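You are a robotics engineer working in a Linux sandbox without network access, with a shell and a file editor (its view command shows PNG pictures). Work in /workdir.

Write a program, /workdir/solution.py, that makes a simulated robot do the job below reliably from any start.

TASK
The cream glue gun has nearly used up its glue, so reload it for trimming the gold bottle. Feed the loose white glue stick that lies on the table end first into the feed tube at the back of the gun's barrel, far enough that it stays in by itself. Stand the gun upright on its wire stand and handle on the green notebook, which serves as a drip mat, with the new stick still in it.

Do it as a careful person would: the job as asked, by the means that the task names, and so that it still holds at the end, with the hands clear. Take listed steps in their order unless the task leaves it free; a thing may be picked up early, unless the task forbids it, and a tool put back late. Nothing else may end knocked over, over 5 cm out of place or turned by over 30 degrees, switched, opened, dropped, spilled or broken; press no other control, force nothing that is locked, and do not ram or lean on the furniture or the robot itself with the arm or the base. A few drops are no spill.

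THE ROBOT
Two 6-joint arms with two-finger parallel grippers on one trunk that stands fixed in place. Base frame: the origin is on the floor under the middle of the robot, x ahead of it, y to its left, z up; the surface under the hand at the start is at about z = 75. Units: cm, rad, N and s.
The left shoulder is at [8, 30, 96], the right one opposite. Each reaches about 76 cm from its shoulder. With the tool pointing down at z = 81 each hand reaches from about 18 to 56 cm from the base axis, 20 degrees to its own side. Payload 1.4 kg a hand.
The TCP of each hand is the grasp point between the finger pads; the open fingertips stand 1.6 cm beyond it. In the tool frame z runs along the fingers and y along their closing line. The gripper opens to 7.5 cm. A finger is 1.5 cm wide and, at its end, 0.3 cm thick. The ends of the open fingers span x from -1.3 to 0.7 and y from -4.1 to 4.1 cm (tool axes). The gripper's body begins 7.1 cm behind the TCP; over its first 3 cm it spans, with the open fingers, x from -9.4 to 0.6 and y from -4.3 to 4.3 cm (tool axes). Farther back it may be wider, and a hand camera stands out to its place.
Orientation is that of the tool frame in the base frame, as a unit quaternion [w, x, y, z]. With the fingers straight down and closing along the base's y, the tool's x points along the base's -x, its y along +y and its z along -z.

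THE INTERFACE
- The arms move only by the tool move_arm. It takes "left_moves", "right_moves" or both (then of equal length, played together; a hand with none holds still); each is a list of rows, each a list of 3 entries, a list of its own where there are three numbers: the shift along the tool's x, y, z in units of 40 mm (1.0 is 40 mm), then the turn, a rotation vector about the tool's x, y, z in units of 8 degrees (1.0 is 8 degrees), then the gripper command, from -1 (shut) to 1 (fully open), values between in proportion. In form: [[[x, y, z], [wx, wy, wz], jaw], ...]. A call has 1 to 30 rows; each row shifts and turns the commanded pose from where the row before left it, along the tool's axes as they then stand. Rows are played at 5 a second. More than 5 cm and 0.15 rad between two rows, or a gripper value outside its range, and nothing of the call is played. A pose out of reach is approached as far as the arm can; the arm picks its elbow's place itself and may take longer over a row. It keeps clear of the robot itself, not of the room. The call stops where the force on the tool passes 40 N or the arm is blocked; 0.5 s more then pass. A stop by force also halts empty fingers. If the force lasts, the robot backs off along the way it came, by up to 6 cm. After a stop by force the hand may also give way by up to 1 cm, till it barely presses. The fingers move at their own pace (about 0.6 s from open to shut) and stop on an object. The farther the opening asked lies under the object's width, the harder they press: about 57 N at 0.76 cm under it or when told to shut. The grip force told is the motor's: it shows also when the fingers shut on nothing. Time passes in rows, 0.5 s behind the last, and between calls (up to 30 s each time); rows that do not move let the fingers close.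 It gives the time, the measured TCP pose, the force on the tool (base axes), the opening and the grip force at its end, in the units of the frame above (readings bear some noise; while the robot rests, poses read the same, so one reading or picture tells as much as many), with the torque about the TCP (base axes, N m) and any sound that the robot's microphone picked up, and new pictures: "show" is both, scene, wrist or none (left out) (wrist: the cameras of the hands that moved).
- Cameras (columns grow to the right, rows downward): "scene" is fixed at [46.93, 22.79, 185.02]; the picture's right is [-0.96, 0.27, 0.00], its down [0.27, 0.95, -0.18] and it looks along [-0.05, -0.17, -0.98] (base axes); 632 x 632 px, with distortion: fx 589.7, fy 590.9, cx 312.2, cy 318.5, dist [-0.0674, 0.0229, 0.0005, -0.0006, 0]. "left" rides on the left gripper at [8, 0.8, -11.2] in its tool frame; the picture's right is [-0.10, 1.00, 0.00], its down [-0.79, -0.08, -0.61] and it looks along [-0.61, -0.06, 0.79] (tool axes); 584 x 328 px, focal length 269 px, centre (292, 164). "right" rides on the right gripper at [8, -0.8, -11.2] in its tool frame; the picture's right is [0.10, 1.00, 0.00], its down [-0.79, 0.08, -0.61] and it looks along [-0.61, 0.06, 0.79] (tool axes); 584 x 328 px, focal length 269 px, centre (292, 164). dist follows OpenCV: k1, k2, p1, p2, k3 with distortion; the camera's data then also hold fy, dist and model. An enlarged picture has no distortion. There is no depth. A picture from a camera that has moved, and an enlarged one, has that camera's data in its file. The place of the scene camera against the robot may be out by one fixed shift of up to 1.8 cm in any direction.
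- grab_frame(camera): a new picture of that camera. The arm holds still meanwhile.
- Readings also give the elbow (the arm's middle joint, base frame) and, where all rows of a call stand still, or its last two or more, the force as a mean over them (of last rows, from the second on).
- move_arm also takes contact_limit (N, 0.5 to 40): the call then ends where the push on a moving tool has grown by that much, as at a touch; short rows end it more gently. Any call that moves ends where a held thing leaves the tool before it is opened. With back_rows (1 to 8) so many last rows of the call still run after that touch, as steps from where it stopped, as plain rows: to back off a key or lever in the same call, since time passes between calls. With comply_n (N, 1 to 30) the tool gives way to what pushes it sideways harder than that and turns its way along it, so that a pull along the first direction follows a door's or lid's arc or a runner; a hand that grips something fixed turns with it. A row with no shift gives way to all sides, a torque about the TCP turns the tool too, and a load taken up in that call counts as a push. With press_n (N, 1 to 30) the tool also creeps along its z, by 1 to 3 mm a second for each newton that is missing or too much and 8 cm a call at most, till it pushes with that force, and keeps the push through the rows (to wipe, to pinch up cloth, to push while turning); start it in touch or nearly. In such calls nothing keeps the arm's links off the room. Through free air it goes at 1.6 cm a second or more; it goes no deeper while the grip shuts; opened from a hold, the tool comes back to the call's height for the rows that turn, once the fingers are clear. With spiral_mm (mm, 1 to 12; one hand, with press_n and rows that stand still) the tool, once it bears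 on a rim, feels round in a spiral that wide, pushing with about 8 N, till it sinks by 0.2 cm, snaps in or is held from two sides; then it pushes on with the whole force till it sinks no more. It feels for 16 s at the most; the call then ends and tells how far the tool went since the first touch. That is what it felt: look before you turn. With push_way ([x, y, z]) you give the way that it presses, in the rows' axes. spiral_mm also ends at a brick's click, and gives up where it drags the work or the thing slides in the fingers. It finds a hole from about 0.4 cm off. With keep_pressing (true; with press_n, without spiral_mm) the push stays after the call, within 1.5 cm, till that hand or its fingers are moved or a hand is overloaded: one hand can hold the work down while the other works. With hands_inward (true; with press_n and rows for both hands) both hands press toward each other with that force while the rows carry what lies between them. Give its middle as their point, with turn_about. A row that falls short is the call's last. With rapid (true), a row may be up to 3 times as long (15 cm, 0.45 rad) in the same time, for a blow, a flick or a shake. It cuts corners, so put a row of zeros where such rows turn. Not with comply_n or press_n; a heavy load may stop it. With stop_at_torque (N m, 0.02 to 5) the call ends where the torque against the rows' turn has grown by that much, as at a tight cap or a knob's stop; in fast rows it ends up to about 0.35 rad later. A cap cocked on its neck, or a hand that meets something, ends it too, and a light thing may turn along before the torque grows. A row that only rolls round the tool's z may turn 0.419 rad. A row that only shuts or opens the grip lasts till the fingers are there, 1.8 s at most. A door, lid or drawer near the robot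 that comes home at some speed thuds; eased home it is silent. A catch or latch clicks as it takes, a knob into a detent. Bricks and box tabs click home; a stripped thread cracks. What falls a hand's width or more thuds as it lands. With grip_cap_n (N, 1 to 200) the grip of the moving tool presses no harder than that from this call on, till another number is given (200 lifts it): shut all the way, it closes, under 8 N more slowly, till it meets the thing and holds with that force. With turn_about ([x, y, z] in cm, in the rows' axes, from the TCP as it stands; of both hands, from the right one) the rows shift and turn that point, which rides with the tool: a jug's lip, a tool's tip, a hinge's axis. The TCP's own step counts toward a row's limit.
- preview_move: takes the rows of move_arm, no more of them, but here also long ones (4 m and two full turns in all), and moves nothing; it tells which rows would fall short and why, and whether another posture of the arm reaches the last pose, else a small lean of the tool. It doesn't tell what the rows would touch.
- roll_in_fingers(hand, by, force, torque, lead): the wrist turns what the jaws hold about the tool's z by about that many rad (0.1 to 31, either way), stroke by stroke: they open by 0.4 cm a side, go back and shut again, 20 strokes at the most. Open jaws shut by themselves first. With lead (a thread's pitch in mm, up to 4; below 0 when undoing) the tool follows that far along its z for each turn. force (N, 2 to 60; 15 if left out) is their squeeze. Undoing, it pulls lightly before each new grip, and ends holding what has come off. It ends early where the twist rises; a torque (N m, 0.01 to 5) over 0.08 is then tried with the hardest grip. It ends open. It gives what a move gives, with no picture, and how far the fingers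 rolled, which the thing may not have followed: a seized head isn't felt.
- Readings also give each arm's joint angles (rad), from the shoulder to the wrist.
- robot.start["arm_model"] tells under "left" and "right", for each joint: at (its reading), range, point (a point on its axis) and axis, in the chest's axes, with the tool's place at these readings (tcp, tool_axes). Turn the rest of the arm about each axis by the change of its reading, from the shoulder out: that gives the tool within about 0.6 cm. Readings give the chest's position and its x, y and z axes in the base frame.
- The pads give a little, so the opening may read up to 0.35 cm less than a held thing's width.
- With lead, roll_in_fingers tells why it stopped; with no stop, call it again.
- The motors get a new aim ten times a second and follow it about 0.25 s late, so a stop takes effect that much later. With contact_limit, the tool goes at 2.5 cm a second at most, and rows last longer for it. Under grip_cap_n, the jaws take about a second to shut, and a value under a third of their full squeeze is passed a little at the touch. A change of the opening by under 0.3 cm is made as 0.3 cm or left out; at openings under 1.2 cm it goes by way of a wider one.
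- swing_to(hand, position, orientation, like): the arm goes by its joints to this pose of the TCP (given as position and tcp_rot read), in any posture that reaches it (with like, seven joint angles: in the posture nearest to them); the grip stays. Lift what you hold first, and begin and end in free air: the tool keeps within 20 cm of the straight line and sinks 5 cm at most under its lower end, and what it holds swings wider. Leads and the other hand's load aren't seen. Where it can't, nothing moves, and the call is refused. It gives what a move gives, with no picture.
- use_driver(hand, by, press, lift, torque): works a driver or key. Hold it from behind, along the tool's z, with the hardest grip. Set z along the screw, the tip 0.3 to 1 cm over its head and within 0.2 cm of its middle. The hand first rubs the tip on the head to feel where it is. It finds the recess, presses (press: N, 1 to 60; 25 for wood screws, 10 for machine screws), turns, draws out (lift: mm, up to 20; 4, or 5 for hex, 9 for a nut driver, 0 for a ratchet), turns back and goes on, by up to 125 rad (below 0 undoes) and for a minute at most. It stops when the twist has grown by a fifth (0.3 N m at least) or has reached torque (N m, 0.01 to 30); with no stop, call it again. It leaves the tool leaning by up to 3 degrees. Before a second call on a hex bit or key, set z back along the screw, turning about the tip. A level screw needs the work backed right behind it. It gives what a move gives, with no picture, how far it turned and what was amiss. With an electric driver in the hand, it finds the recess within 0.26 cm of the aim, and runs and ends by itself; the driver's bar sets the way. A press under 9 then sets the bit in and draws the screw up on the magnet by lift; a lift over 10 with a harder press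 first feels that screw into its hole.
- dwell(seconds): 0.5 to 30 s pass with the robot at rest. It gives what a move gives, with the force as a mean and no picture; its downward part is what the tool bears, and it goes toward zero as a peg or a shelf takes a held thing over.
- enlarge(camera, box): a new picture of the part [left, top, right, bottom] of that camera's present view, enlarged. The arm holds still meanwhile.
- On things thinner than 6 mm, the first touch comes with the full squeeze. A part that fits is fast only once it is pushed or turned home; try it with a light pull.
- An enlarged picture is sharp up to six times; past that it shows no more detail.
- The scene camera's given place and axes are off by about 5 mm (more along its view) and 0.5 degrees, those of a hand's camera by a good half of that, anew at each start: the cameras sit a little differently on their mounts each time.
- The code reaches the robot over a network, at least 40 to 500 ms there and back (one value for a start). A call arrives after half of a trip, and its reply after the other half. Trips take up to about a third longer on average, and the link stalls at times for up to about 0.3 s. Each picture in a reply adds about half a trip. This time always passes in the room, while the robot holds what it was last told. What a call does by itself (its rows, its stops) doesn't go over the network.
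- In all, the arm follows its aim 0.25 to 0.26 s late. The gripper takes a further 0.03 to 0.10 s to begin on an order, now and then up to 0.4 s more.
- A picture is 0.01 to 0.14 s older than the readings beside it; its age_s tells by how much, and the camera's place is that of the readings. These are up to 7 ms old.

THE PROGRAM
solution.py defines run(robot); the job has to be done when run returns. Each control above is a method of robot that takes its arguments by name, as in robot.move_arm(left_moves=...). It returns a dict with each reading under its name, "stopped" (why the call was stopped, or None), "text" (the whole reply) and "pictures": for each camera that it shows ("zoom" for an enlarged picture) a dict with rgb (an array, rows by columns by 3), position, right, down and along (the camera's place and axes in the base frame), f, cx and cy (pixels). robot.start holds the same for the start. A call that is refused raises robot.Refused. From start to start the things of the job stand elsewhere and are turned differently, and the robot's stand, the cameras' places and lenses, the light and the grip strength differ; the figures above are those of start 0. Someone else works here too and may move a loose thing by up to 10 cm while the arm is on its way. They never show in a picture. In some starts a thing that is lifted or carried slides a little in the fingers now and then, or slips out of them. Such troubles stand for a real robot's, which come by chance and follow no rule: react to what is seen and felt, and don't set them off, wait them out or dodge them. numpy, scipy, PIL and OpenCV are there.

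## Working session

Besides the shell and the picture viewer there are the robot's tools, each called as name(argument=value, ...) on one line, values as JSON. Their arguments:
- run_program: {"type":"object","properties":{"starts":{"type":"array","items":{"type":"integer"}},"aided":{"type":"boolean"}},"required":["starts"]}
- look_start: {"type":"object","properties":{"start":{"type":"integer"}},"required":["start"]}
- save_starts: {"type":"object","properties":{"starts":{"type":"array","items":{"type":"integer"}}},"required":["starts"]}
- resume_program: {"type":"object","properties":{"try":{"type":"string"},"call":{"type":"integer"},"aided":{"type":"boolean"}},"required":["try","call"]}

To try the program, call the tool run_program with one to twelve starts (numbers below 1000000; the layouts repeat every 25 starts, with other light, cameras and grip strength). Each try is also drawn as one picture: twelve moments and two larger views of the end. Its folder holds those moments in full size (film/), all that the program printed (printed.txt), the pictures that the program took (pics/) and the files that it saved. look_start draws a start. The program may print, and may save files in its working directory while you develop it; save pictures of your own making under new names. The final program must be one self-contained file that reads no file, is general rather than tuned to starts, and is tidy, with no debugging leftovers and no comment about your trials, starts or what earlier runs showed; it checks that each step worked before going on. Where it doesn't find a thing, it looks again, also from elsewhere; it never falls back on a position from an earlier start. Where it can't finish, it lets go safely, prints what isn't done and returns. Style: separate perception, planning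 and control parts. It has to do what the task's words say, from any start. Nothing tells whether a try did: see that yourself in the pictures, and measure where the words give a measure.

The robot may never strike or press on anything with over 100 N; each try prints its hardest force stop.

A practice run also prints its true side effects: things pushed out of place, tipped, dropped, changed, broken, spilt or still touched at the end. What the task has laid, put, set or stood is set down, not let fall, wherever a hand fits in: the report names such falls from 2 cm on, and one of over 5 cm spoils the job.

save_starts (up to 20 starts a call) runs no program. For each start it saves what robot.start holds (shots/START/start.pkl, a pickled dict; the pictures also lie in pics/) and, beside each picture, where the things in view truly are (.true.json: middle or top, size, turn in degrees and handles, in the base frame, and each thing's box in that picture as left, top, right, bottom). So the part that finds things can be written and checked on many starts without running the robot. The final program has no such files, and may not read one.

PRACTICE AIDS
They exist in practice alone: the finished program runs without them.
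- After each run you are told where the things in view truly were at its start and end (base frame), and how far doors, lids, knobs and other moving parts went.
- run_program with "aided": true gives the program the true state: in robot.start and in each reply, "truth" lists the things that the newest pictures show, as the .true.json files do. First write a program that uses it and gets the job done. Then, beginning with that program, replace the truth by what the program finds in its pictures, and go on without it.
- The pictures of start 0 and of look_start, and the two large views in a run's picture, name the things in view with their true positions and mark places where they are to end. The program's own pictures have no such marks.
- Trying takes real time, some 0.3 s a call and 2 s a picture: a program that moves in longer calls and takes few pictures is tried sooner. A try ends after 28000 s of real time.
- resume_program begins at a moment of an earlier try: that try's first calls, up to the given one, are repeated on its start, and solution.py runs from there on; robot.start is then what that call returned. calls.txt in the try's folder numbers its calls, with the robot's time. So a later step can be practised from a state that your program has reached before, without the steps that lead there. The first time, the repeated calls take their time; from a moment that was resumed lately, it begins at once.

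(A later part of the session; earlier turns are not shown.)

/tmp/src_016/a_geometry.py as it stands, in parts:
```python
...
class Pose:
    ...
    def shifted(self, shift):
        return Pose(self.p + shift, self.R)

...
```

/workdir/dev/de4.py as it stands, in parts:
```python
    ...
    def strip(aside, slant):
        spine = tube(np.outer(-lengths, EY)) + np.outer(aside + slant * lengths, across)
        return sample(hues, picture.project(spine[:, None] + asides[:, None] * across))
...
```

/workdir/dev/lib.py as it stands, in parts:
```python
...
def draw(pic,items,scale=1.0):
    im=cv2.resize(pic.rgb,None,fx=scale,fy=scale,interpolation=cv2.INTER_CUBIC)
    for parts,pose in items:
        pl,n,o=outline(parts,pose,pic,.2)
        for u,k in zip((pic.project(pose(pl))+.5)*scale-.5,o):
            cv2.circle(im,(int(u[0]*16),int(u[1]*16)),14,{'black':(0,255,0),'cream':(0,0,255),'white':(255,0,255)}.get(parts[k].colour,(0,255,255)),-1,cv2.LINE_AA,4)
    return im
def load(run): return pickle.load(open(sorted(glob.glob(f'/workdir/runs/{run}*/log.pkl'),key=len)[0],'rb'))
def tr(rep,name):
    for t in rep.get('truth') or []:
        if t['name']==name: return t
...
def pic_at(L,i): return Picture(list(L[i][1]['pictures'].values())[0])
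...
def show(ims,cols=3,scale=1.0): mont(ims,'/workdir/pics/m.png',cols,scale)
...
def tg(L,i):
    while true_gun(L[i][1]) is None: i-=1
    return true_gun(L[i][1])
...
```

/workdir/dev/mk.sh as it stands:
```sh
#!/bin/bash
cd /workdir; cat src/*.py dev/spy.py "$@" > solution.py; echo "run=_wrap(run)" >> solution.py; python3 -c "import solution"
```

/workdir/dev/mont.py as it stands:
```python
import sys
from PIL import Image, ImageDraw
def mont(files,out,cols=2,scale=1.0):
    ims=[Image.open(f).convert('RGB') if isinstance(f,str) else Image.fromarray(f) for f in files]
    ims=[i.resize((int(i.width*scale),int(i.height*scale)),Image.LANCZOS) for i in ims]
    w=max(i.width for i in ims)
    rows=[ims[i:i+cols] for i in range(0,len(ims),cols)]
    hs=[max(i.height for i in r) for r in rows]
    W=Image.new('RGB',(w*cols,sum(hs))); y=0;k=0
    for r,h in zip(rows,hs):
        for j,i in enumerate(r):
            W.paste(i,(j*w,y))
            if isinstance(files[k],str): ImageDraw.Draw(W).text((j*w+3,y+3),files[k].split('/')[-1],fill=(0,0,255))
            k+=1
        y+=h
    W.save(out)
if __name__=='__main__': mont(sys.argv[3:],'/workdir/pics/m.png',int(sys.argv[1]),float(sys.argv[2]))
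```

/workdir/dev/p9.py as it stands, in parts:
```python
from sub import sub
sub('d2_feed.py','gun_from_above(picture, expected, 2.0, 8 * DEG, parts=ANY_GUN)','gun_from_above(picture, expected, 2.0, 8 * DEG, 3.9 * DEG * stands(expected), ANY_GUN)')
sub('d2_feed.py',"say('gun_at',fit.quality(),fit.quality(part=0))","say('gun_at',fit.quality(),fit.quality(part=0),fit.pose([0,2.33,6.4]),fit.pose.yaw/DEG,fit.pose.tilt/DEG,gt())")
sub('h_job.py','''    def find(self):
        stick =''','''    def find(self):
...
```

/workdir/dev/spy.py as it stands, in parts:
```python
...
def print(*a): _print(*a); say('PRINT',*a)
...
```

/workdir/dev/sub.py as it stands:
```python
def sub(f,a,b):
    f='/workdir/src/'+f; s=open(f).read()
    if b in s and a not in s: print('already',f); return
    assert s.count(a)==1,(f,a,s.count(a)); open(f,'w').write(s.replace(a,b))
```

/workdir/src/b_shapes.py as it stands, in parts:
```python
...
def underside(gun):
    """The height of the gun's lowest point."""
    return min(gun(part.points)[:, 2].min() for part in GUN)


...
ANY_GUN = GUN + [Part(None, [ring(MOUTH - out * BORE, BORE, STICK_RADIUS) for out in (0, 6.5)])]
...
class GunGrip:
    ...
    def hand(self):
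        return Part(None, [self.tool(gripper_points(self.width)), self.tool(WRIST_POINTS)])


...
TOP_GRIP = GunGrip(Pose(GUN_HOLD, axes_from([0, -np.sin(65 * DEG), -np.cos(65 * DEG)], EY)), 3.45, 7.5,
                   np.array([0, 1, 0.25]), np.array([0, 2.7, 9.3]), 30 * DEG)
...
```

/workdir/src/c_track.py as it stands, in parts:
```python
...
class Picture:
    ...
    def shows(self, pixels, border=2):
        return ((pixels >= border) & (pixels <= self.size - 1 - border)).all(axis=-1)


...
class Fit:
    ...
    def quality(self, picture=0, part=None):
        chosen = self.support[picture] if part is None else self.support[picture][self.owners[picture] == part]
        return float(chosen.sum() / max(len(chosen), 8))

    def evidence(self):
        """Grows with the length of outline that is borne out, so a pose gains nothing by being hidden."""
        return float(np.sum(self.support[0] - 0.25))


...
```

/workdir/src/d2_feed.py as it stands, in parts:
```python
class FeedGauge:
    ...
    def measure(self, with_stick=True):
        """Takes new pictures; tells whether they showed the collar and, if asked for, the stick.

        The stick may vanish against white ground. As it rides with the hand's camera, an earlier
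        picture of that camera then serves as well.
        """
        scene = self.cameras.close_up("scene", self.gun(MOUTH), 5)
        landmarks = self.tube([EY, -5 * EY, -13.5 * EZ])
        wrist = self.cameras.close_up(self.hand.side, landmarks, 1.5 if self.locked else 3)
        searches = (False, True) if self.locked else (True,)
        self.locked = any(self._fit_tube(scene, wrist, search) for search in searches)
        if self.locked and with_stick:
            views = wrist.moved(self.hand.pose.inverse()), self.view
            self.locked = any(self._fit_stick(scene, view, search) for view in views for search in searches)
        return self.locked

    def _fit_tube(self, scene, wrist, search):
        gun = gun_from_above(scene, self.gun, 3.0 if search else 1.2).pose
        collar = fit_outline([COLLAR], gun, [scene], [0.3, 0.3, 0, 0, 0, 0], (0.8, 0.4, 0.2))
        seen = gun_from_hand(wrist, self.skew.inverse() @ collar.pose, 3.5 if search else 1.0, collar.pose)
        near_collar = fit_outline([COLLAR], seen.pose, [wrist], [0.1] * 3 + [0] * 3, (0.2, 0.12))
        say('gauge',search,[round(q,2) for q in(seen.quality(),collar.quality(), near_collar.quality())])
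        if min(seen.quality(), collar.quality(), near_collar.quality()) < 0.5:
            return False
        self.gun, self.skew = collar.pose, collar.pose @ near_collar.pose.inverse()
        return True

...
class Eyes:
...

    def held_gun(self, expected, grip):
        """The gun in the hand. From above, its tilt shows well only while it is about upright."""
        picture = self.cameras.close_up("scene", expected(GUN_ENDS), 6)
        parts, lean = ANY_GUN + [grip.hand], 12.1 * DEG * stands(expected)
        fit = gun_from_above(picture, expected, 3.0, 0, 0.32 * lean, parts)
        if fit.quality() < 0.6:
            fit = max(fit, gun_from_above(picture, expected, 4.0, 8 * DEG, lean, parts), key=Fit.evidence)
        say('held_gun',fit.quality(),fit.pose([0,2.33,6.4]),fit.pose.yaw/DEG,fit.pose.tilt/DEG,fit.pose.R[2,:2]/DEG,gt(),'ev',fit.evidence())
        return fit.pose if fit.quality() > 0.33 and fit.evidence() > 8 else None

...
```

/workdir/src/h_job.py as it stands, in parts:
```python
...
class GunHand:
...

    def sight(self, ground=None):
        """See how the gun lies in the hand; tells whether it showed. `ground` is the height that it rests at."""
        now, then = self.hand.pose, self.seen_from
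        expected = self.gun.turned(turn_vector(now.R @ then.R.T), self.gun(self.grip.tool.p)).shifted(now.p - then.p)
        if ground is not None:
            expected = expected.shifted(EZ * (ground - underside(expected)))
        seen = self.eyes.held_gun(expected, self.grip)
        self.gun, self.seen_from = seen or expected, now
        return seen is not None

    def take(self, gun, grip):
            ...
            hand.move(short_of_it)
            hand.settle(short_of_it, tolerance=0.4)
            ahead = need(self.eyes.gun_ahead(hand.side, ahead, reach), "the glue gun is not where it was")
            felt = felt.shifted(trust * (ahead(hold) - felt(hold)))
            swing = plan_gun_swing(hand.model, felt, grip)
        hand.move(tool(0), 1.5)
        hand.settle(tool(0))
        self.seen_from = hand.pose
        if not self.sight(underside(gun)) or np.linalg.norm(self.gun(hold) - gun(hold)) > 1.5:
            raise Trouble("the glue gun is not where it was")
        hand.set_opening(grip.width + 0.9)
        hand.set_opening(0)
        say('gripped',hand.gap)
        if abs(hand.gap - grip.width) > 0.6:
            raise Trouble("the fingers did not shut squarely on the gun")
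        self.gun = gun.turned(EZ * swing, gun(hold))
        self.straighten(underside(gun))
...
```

View /workdir/runs/035_start213/film.png

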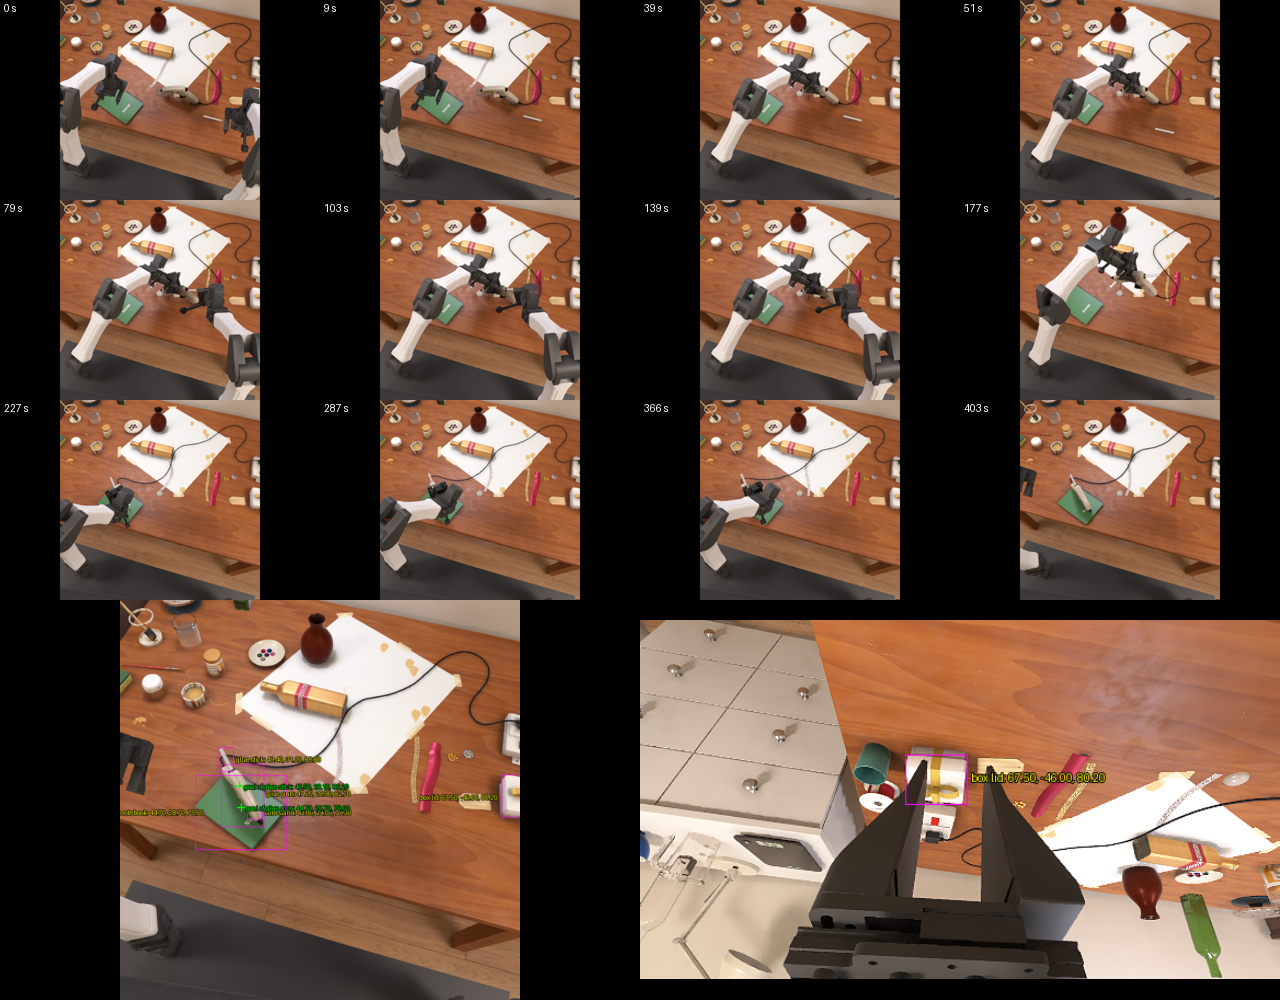

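```bash
cd /workdir/dev; cat > hg.py <<'EOF'
import glob,re,numpy as np,os
np.set_printoptions(precision=2,suppress=True,linewidth=200)
rows=[]
for f in sorted(glob.glob('/workdir/runs/0*/log.txt')):
    run=f.split('/')[-2]
    if run<'021': continue
    off=None
    for l in open(f):
        if 'held_gun' in l and ' ev ' in l and 'None' not in l:
            v=[float(x) for x in re.findall(r'-?\d+\.?\d*',l.split('held_gun')[1])]
            q,p,yaw,tilt,tp,tyaw,ttilt,ev=v[0],np.array(v[1:4]),v[4],v[5],np.array(v[8:11]),v[11],v[12],v[13]
            if off is None: off=(p-tp)[:2]
            if ttilt>45 or tilt>45: continue
            rows.append((ev,q,np.linalg.norm((p-tp)[:2]-off),abs((yaw-tyaw+180)%360-180),abs(tilt-ttilt),run,int(l[1:l.index(']')])))
rows.sort()
print(len(rows))
for r in rows:
    if (r[0]<36 and r[5]!='035_start213') or (r[0]>=20 and (r[2]>1.3 or r[4]>4)): print('ev %.0f q %.2f dp %.1f dyaw %.0f dtilt %.0f %s %d'%r)
print(np.percentile([r[0] for r in rows],[5,10,25,50]))
EOF
python3 hg.py
cat > v3.py <<'EOF'
from lib import *
L=load('035_start213'); ims=[]
for i in (129,132,152,159,178,185):
    pic=pic_at(L,i); g=tg(L,i).shifted(np.array([.7,.3,0]))
    ims.append(cv2.resize(draw(pic,[(ANY_GUN+[TOP_GRIP.hand],g)]),(440,440)))
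L=load('035_start239')
for i in (58,63):
    ims.append(cv2.resize(pic_at(L,i).rgb,(440,440)))
show(ims,3)
EOF
python3 v3.py
```

```text
521
ev 12 q 0.56 dp 4.3 dyaw 7 dtilt 4 034_start213 1990
ev 16 q 0.76 dp 0.2 dyaw 1 dtilt 1 028_start84 91
ev 18 q 0.68 dp 2.5 dyaw 2 dtilt 5 034_start213 1986
ev 19 q 0.85 dp 0.3 dyaw 1 dtilt 0 034_start213 2011
ev 20 q 0.66 dp 0.6 dyaw 1 dtilt 1 035_start238 87
ev 23 q 0.69 dp 0.1 dyaw 1 dtilt 1 035_start238 98
ev 23 q 0.72 dp 1.0 dyaw 0 dtilt 0 034_start213 1992
ev 24 q 0.89 dp 0.3 dyaw 1 dtilt 1 034_start213 2014
ev 25 q 0.69 dp 0.6 dyaw 1 dtilt 1 035_start238 85
ev 25 q 0.46 dp 0.0 dyaw 0 dtilt 1 035_start265 27
ev 25 q 0.65 dp 0.1 dyaw 0 dtilt 1 028_start84 102
ev 26 q 0.61 dp 0.2 dyaw 0 dtilt 1 026_start51 82
ev 26 q 0.62 dp 0.0 dyaw 0 dtilt 0 021_start51 129
ev 26 q 0.60 dp 0.1 dyaw 0 dtilt 1 025_start51 82
ev 26 q 0.75 dp 0.1 dyaw 0 dtilt 1 028_start84 93
ev 27 q 0.70 dp 0.1 dyaw 0 dtilt 1 035_start239 612
ev 27 q 0.69 dp 0.2 dyaw 1 dtilt 0 034_start255 113
ev 27 q 0.69 dp 1.0 dyaw 2 dtilt 1 035_start288 96
ev 27 q 0.86 dp 0.3 dyaw 0 dtilt 0 034_start213 2023
ev 28 q 0.70 dp 0.0 dyaw 1 dtilt 1 035_start239 466
ev 28 q 0.72 dp 0.1 dyaw 1 dtilt 1 035_start239 343
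ev 28 q 0.60 dp 0.2 dyaw 0 dtilt 1 025_start51 92
ev 29 q 0.67 dp 0.1 dyaw 1 dtilt 1 024_start51 80
ev 30 q 0.67 dp 0.0 dyaw 0 dtilt 0 026_start51 77
ev 30 q 0.81 dp 0.5 dyaw 1 dtilt 0 021_start59 120
ev 30 q 0.90 dp 0.9 dyaw 0 dtilt 1 034_start213 1995
ev 30 q 0.68 dp 0.0 dyaw 0 dtilt 1 021_start51 22
ev 30 q 0.69 dp 0.1 dyaw 1 dtilt 0 024_start51 490
ev 30 q 0.91 dp 0.3 dyaw 0 dtilt 0 034_start213 2006
ev 30 q 0.73 dp 0.0 dyaw 1 dtilt 1 035_start239 180
ev 31 q 0.69 dp 0.2 dyaw 1 dtilt 1 024_start51 493
ev 31 q 0.61 dp 0.2 dyaw 0 dtilt 1 026_start51 92
ev 31 q 0.67 dp 0.2 dyaw 0 dtilt 1 026_start51 84
ev 31 q 0.68 dp 0.0 dyaw 0 dtilt 1 027_start51 73
ev 31 q 0.69 dp 0.2 dyaw 1 dtilt 0 024_start51 197
ev 31 q 0.78 dp 0.2 dyaw 1 dtilt 1 035_start239 340
ev 31 q 0.70 dp 0.0 dyaw 0 dtilt 0 025_start51 77
ev 31 q 0.71 dp 0.2 dyaw 1 dtilt 1 024_start51 543
ev 31 q 0.70 dp 0.2 dyaw 1 dtilt 1 024_start51 342
ev 32 q 0.71 dp 0.2 dyaw 1 dtilt 0 024_start51 540
ev 32 q 0.71 dp 0.2 dyaw 1 dtilt 0 024_start51 590
ev 32 q 0.70 dp 0.2 dyaw 1 dtilt 1 024_start51 393
ev 32 q 0.71 dp 0.2 dyaw 1 dtilt 0 024_start51 293
ev 32 q 0.71 dp 0.2 dyaw 1 dtilt 0 024_start51 593
ev 32 q 0.67 dp 0.0 dyaw 0 dtilt 1 035_start265 92
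ev 32 q 0.71 dp 0.2 dyaw 1 dtilt 1 024_start51 445
ev 32 q 0.71 dp 0.2 dyaw 1 dtilt 0 024_start51 194
ev 32 q 0.71 dp 0.2 dyaw 1 dtilt 0 024_start51 442
ev 32 q 0.72 dp 0.2 dyaw 1 dtilt 0 024_start51 390
ev 32 q 0.71 dp 0.1 dyaw 0 dtilt 0 021_start51 126
ev 32 q 0.71 dp 0.2 dyaw 1 dtilt 0 024_start51 339
ev 32 q 0.68 dp 0.0 dyaw 0 dtilt 0 035_start239 26
ev 33 q 0.78 dp 0.1 dyaw 1 dtilt 1 035_start239 177
ev 33 q 0.71 dp 0.2 dyaw 1 dtilt 0 024_start51 290
ev 33 q 0.83 dp 0.1 dyaw 1 dtilt 1 035_start239 463
ev 33 q 0.66 dp 0.2 dyaw 0 dtilt 1 025_start51 84
ev 33 q 0.72 dp 0.7 dyaw 1 dtilt 0 035_start288 107
ev 34 q 0.68 dp 0.1 dyaw 0 dtilt 1 035_start265 32
ev 34 q 0.67 dp 1.1 dyaw 0 dtilt 2 035_start288 93
ev 34 q 0.76 dp 0.1 dyaw 0 dtilt 1 034_start255 115
ev 34 q 0.69 dp 0.1 dyaw 1 dtilt 0 028_start86 79
ev 35 q 0.74 dp 0.0 dyaw 1 dtilt 1 027_start51 39
ev 35 q 0.77 dp 0.0 dyaw 0 dtilt 1 034_start255 125
ev 35 q 0.66 dp 0.0 dyaw 0 dtilt 0 024_start51 85
ev 36 q 0.74 dp 0.0 dyaw 0 dtilt 0 035_start239 23
ev 36 q 0.76 dp 0.0 dyaw 0 dtilt 1 026_start51 74
ev 36 q 0.76 dp 0.0 dyaw 0 dtilt 1 024_start51 77
[24.16 30.71 48.64 64.44]
```

View /workdir/pics/m.png

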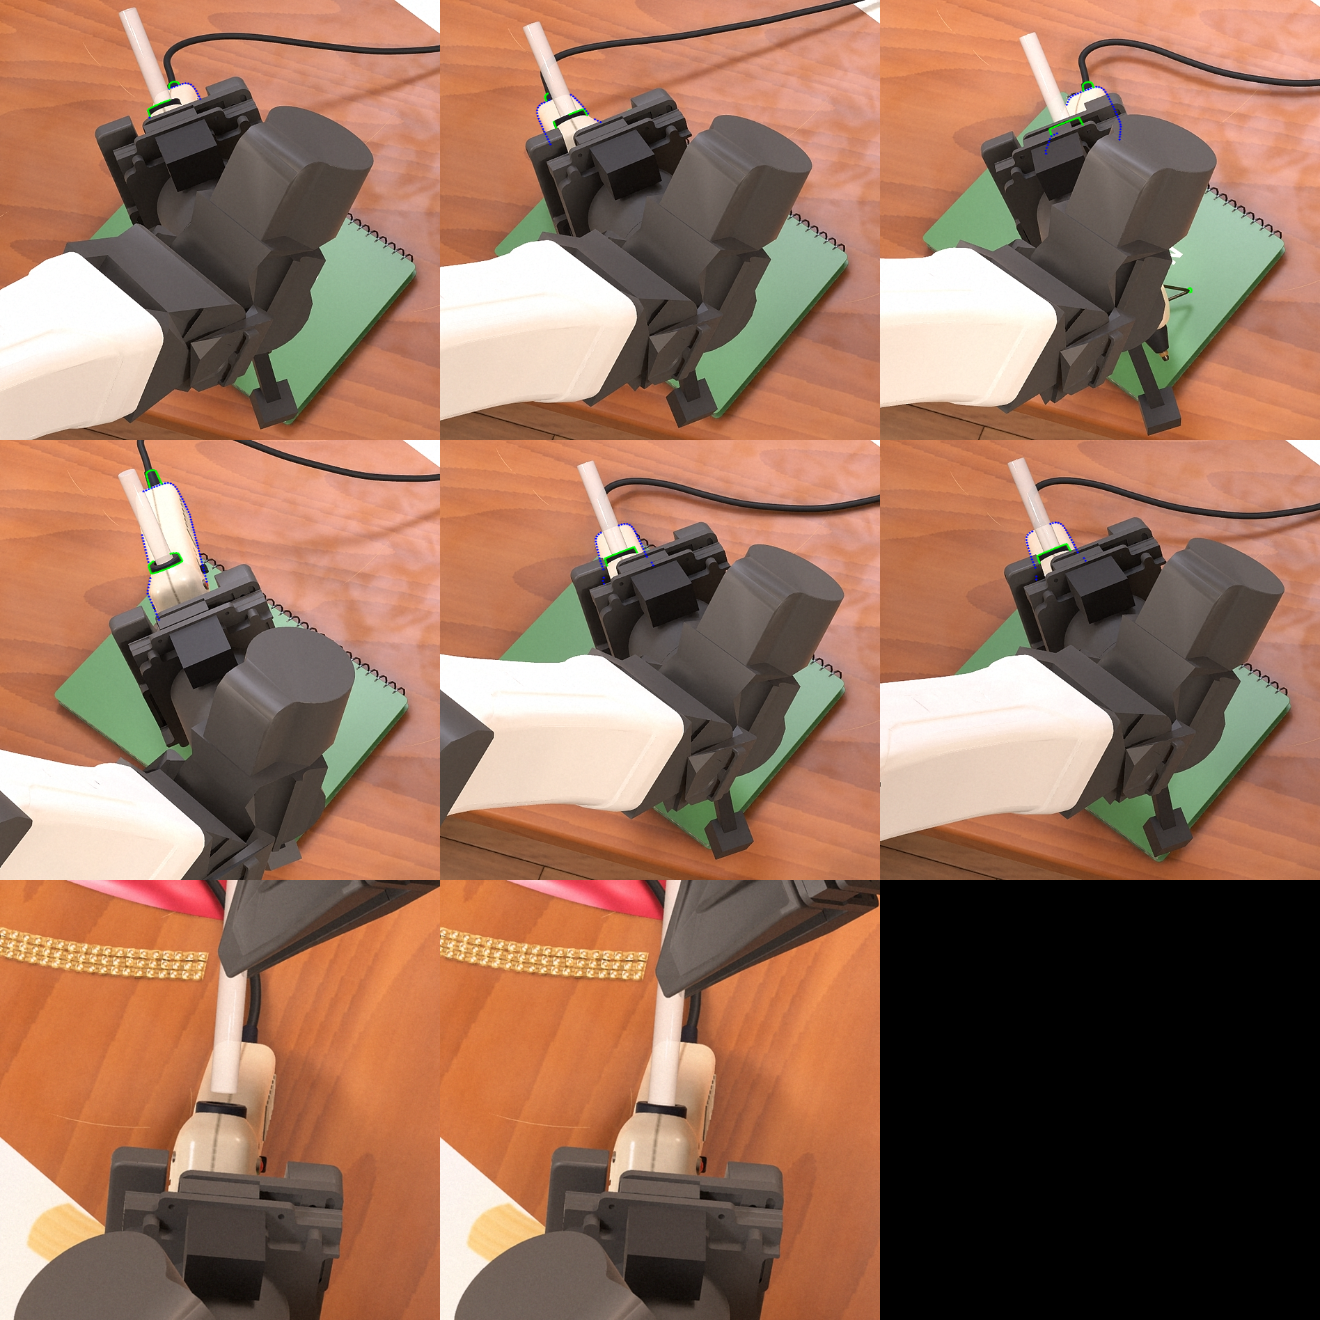

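```bash
cd /workdir/dev; cat > sv.py <<'EOF'
from lib import *
L=load(sys.argv[1]); last=None; g=None
for i,(n,r) in enumerate(L):
    t=tr(r,'silver rhinestone strip'); g=tr(r,'glue gun') or g
    if t:
        c=np.array(t[[k for k in t if 'corner' in k][0]])
        if last is None or np.abs(c-last).max()>.3: print(i,n,t['centre'],c[0],c[2],'gun',g['centre'],g['yaw']+90); last=c
EOF
python3 sv.py 035_start213; python3 sv.py 035_start238; python3 ev.py 016 018 021 028 033 034 2>/dev/null | grep -o "^0[0-9_a-z]*\|yaw [-0-9]*\|silver.strip [0-9./-]*" | paste -s | sed 's/\t0\([0-9][0-9]_\)/\n0\1/g' | grep silver; sed -n '/^def plan_stand/,/^def /p' ../src/f_plan.py
```

```text
0 start [70.2, 13.0, 75.1] [81.5 11.6 75.1] [59.2 15.2 75.1] gun [57.0, -2.3, 81.4] 0.0
128 move_arm: [70.7, 12.2, 75.1] [81.9 11.  75.1] [60.1 15.4 75.1] gun [43.4, 28.4, 91.6] 129.0
130 move_arm: [70.6, 12.7, 75.1] [81.9 11.5 75.1] [59.7 15.  75.1] gun [44.0, 31.0, 87.4] 134.0
131 move_arm: [70.1, 13.0, 75.1] [81.3 12.1 75.1] [59.  15.  75.1] gun [43.5, 31.4, 87.1] 134.0
133 move_arm: [67.2, 14.2, 75.1] [78.5 14.9 75.1] [56.  14.9 75.1] gun [42.9, 33.4, 87.7] 139.0
135 move_arm: [67.9, 11.0, 75.1] [78.3 11.8 75.1] [57.4 14.1 75.1] gun [45.5, 30.9, 87.0] 132.0
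136 move_arm: [68.3, 10.2, 75.1] [78.6 11.3 75.1] [57.9 13.4 75.1] gun [46.1, 30.2, 86.9] 130.0
138 move_arm: [69.4, 7.9, 75.1] [80.1  9.3 75.1] [59.1 10.9 75.1] gun [44.4, 28.1, 86.9] 126.0
139 move_arm: [69.5, 7.8, 75.1] [80.2  9.2 75.1] [59.1 10.6 75.1] gun [44.5, 27.8, 86.9] 126.0
141 move_arm: [69.7, 7.5, 75.1] [80.4  9.1 75.1] [59.4 10.2 75.1] gun [44.8, 27.6, 86.7] 125.0
154 move_arm: [69.6, 7.6, 75.1] [80.5  9.2 75.1] [58.9  9.5 75.1] gun [43.8, 28.2, 90.9] 126.0
155 move_arm: [69.5, 8.0, 75.1] [80.6 10.  75.1] [58.5  8.7 75.1] gun [44.9, 29.5, 92.3] 127.0
164 move_arm: [69.6, 8.3, 75.1] [80.7 10.4 75.1] [58.5  8.3 75.1] gun [45.9, 30.1, 87.2] 134.0
167 move_arm: [69.6, 7.9, 75.1] [80.5 10.2 75.1] [58.6  8.5 75.1] gun [44.7, 29.3, 86.0] 132.0
168 move_arm: [69.6, 7.6, 75.1] [80.5  9.9 75.1] [58.7  8.5 75.1] gun [45.6, 29.0, 86.4] 130.0
180 move_arm: [69.6, 7.8, 75.1] [80.6 10.1 75.1] [58.7  8.4 75.1] gun [44.6, 29.1, 92.9] 130.0
181 move_arm: [69.7, 7.9, 75.1] [80.7 10.3 75.1] [58.7  8.1 75.1] gun [43.2, 32.2, 93.4] 129.0
184 move_arm: [69.9, 7.4, 75.1] [80.9  9.6 75.1] [59.   8.1 75.1] gun [45.5, 29.6, 85.9] 132.0
203 move_arm: [69.4, 8.2, 75.1] [80.4 10.5 75.1] [58.3  7.2 75.1] gun [44.7, 32.4, 86.2] 136.0
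204 move_arm: [69.0, 8.3, 75.1] [79.9 11.1 75.1] [58.   7.1 75.1] gun [44.5, 32.8, 86.0] 137.0
206 move_arm: [68.9, 7.6, 75.1] [79.9 10.1 75.1] [57.8  7.4 75.1] gun [45.2, 31.0, 85.8] 133.0
207 move_arm: [69.2, 7.3, 75.1] [80.2  9.6 75.1] [58.1  7.5 75.1] gun [45.7, 30.0, 86.1] 131.0
209 move_arm: [68.6, 8.3, 75.1] [79.5 11.3 75.1] [57.6  6.6 75.1] gun [43.2, 32.2, 86.1] 138.0
210 move_arm: [68.0, 8.5, 75.1] [78.7 12.  75.1] [57.1  6.2 75.1] gun [42.7, 32.6, 86.0] 139.0
222 move_arm: [67.3, 8.6, 75.1] [77.9 12.8 75.1] [56.5  5.8 75.1] gun [42.2, 32.5, 93.2] 139.0
223 move_arm: [67.0, 7.1, 75.1] [77.5 10.9 75.1] [56.   6.2 75.1] gun [44.2, 29.2, 93.4] 131.0
224 move_arm: [67.0, 6.9, 75.1] [77.6 10.6 75.1] [56.1  6.2 75.1] gun [44.1, 29.2, 90.9] 131.0
226 move_arm: [67.3, 6.5, 75.1] [78.1  9.5 75.1] [56.3  6.3 75.1] gun [45.0, 29.0, 86.4] 127.0
230 move_arm: [67.5, 7.9, 75.1] [78.5 10.8 75.1] [56.6  5.2 75.1] gun [43.6, 32.2, 86.5] 137.0
232 move_arm: [67.8, 8.5, 75.1] [78.6 11.4 75.1] [57.   5.4 75.1] gun [42.9, 32.9, 86.1] 138.0
234 move_arm: [67.6, 7.0, 75.1] [78.6  9.7 75.1] [56.5  6.5 75.1] gun [46.4, 28.6, 86.2] 142.0
0 start [70.2, 13.0, 75.1] [81.5 11.6 75.1] [59.2 15.2 75.1] gun [57.0, -2.3, 81.4] 0.0
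84 move_arm: [70.9, 12.1, 75.1] [82.  10.9 75.1] [60.2 15.4 75.1] gun [43.5, 28.0, 91.6] 129.0
016_start27	yaw 87	silver.strip 1.1/1
016_start32	yaw 105	silver.strip 0.9/-0
018_start50	yaw 3	silver.strip 0.8/0
018_start52	yaw 141	silver.strip 0.9/5
021_start52	yaw 57	silver.strip 1.1/2
def plan_stand(arm, book, heading):
    """Where the gun is to stand: feet well on the notebook, nozzle over it, the hand on the robot's side."""
    options = []
    for yaw, middle in product(np.arange(0, 360, 4) * DEG, (1.6, 2.4, 3.2, 3.9)):
        gun = book @ Pose.level(0, 0, 0, yaw) @ Pose(-EY * middle)
        feet, nozzle = room_on_book(book, gun(FEET)), room_on_book(book, gun(NOZZLE))
        if feet < 1.0 or gun.R[0, 1] > -0.3:
            continue
        tool = gun @ TOP_GRIP.tool
        reach = arm.margin(tool.shifted(-2 * EZ), tool.shifted(9 * EZ).turned(-0.2 * gun.R[:, 0]))
        if reach > 0.03:
            options.append((min(feet, 2.2) + 0.7 * min(nozzle, 1.3) + 6 * min(reach, 0.3)
                            - 0.2 * abs(wrapped(gun.yaw - heading)), gun))
    return best(options, "the notebook")
```

```bash
cd /workdir/dev; export OMP_NUM_THREADS=1 OPENBLAS_NUM_THREADS=1; cat > /tmp/p5.py <<'EOF'
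exec(open('/workdir/dev/sub.py').read())
sub('d2_feed.py','''    def held_gun(self, expected, grip):
        """The gun in the hand. From above, its tilt shows well only while it is about upright."""
''','''    def held_gun(self, expected, grip, least_evidence):
        """The gun in the hand, if enough of it shows. Its tilt shows well only while it is about upright."""
''')
sub('d2_feed.py','fit.evidence() > 8 else','fit.evidence() > least_evidence else')
sub('h_job.py','''    def sight(self, ground=None):
        """See how the gun lies in the hand; tells whether it showed. `ground` is the height that it rests at."""
''','''    def sight(self, ground=None, least_evidence=20):
        """See how the gun lies in the hand; tells whether it showed. `ground` is the height that it rests at.

        Where the hand hides too much of it, it is taken to have followed the hand.
        """
''')
sub('h_job.py','self.eyes.held_gun(expected, self.grip)','self.eyes.held_gun(expected, self.grip, least_evidence)')
sub('h_job.py','if not self.sight(underside(gun)) or','if not self.sight(underside(gun), least_evidence=8) or')
EOF
python3 /tmp/p5.py; grep "gauge [TF]" ../runs/03[3-5]*/log.txt ../runs/02*/log.txt | python3 -c "
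import sys,re,collections
d=collections.defaultdict(list)
for l in sys.stdin:
    v=[float(x) for x in re.findall(r'\d\.\d+',l)]
    if len(v)==3 and (v[2]<.5 or v[0]<.56 or v[1]<.55): d[l.split('/')[2]].append(l.split(':')[1].strip().replace(' gauge',''))
for k,v in d.items(): print(k,len(v),v[:3],v[-1:])"
```

```text
034_start105 2 ['[72] False [0.73, 0.74, 0.45]', '[72] True [0.73, 0.74, 0.46]'] ['[72] True [0.73, 0.74, 0.46]']
034_start213 74 ['[54] True [0.58, 0.98, 0.49]', '[149] True [0.59, 0.77, 0.45]', '[157] True [0.59, 0.77, 0.47]'] ['[1971] False [0.53, 0.61, 0.64]']
034_start217 4 ['[68] False [0.71, 0.53, 0.75]', '[76] False [0.74, 0.52, 0.72]', '[79] False [0.75, 0.54, 0.83]'] ['[82] False [0.76, 0.53, 0.89]']
034_start223 5 ['[493] False [0.77, 0.98, 0.0]', '[493] True [0.77, 0.98, 0.0]', '[512] False [0.77, 0.54, 0.76]'] ['[515] True [0.77, 0.44, 0.55]']
034_start255 2 ['[98] False [0.78, 0.74, 0.46]', '[98] True [0.78, 0.74, 0.46]'] ['[98] True [0.78, 0.74, 0.46]']
034_start292 6 ['[303] False [0.8, 0.97, 0.0]', '[303] True [0.8, 0.97, 0.0]', '[319] False [0.79, 0.97, 0.41]'] ['[353] True [0.79, 0.97, 0.46]']
035_start213 4 ['[73] False [0.64, 0.78, 0.48]', '[73] True [0.64, 0.78, 0.48]', '[114] False [0.65, 0.57, 0.39]'] ['[114] True [0.65, 0.57, 0.39]']
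035_start223 1 ['[74] False [0.73, 0.51, 0.82]'] ['[74] False [0.73, 0.51, 0.82]']
035_start239 90 ['[64] False [0.72, 0.42, 0.75]', '[64] True [0.72, 0.42, 0.75]', '[68] True [0.76, 0.54, 0.77]'] ['[606] False [0.75, 0.51, 0.7]']
035_start265 4 ['[71] False [0.73, 0.54, 0.73]', '[79] False [0.78, 0.54, 0.71]', '[82] False [0.77, 0.53, 0.84]'] ['[85] False [0.75, 0.54, 0.69]']
035_start288 2 ['[78] False [0.74, 0.61, 0.46]', '[78] True [0.74, 0.61, 0.46]'] ['[78] True [0.74, 0.61, 0.46]']
021_start52 1 ['[75] False [0.73, 0.52, 0.77]'] ['[75] False [0.73, 0.52, 0.77]']
021_start57 5 ['[57] True [0.54, 0.96, 0.37]', '[143] False [0.76, 0.76, 0.47]', '[143] True [0.77, 0.76, 0.47]'] ['[149] True [0.65, 0.76, 0.42]']
024_start51 4 ['[145] True [0.09, 0.36, 0.25]', '[152] True [0.15, 0.58, 0.19]', '[159] True [0.09, 0.58, 0.17]'] ['[163] True [0.11, 0.59, 0.32]']
027_start51 3 ['[55] False [0.71, 0.53, 0.74]', '[64] False [0.76, 0.54, 0.72]', '[67] False [0.74, 0.54, 0.77]'] ['[67] False [0.74, 0.54, 0.77]']
```

```bash
cd /workdir/dev; export OMP_NUM_THREADS=1 OPENBLAS_NUM_THREADS=1; cat > /tmp/p6.py <<'EOF'
exec(open('/workdir/dev/sub.py').read())
sub('d2_feed.py','near_collar.quality()) < 0.5:','near_collar.quality()) < 0.3:')
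sub('d2_feed.py','1.5 if self.locked else 3)','2 if self.locked else 3)')
EOF
python3 /tmp/p6.py; cd ..; python3 dev/final.py; sh dev/mk.sh dev/none.py
python3 - <<'EOF'
import glob,pickle,numpy as np
rows=[]
for f in glob.glob('/workdir/shots/*/start.pkl'):
    s=pickle.load(open(f,'rb')); p=s['pictures']['scene']
    rows.append((int(f.split('/')[-2]),*np.round(p['position']),int(np.asarray(p['rgb']).mean()),int(np.asarray(s['pictures']['right']['rgb']).mean()),int(np.asarray(s['pictures']['left']['rgb']).mean())))
R=np.array(sorted(rows)).astype(int); print(len(R),R[:,1:].min(0),R[:,1:].max(0))
ran={int(d.split('start')[1]) for d in glob.glob('/workdir/runs/*start*')}
R=np.array([r for r in R if r[0] not in ran])
for c,n in enumerate(('x','y','z','scene','right','left'),1):
    o=R[R[:,c].argsort()]; print(n,[tuple(map(int,r[[0,c]])) for r in o[:4]],[tuple(map(int,r[[0,c]])) for r in o[-4:]])
EOF
```

```text
undefined set()
1870 lines
112 [ -4 -25 176  77 104 108] [ 88  56 223 134 193 173]
x [(263, -4), (273, 9), (110, 24), (252, 26)] [(271, 78), (296, 81), (399, 81), (107, 88)]
y [(266, -25), (134, -22), (252, -19), (241, -18)] [(291, 43), (125, 45), (242, 46), (251, 47)]
z [(273, 177), (271, 177), (296, 177), (258, 177)] [(251, 213), (125, 216), (262, 216), (215, 218)]
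scene [(241, 91), (215, 93), (132, 95), (101, 96)] [(290, 122), (111, 123), (268, 123), (219, 125)]
right [(109, 115), (216, 115), (374, 115), (111, 119)] [(127, 160), (297, 162), (262, 163), (104, 164)]
left [(289, 108), (215, 121), (129, 122), (107, 122)] [(399, 152), (267, 153), (249, 164), (299, 173)]
```

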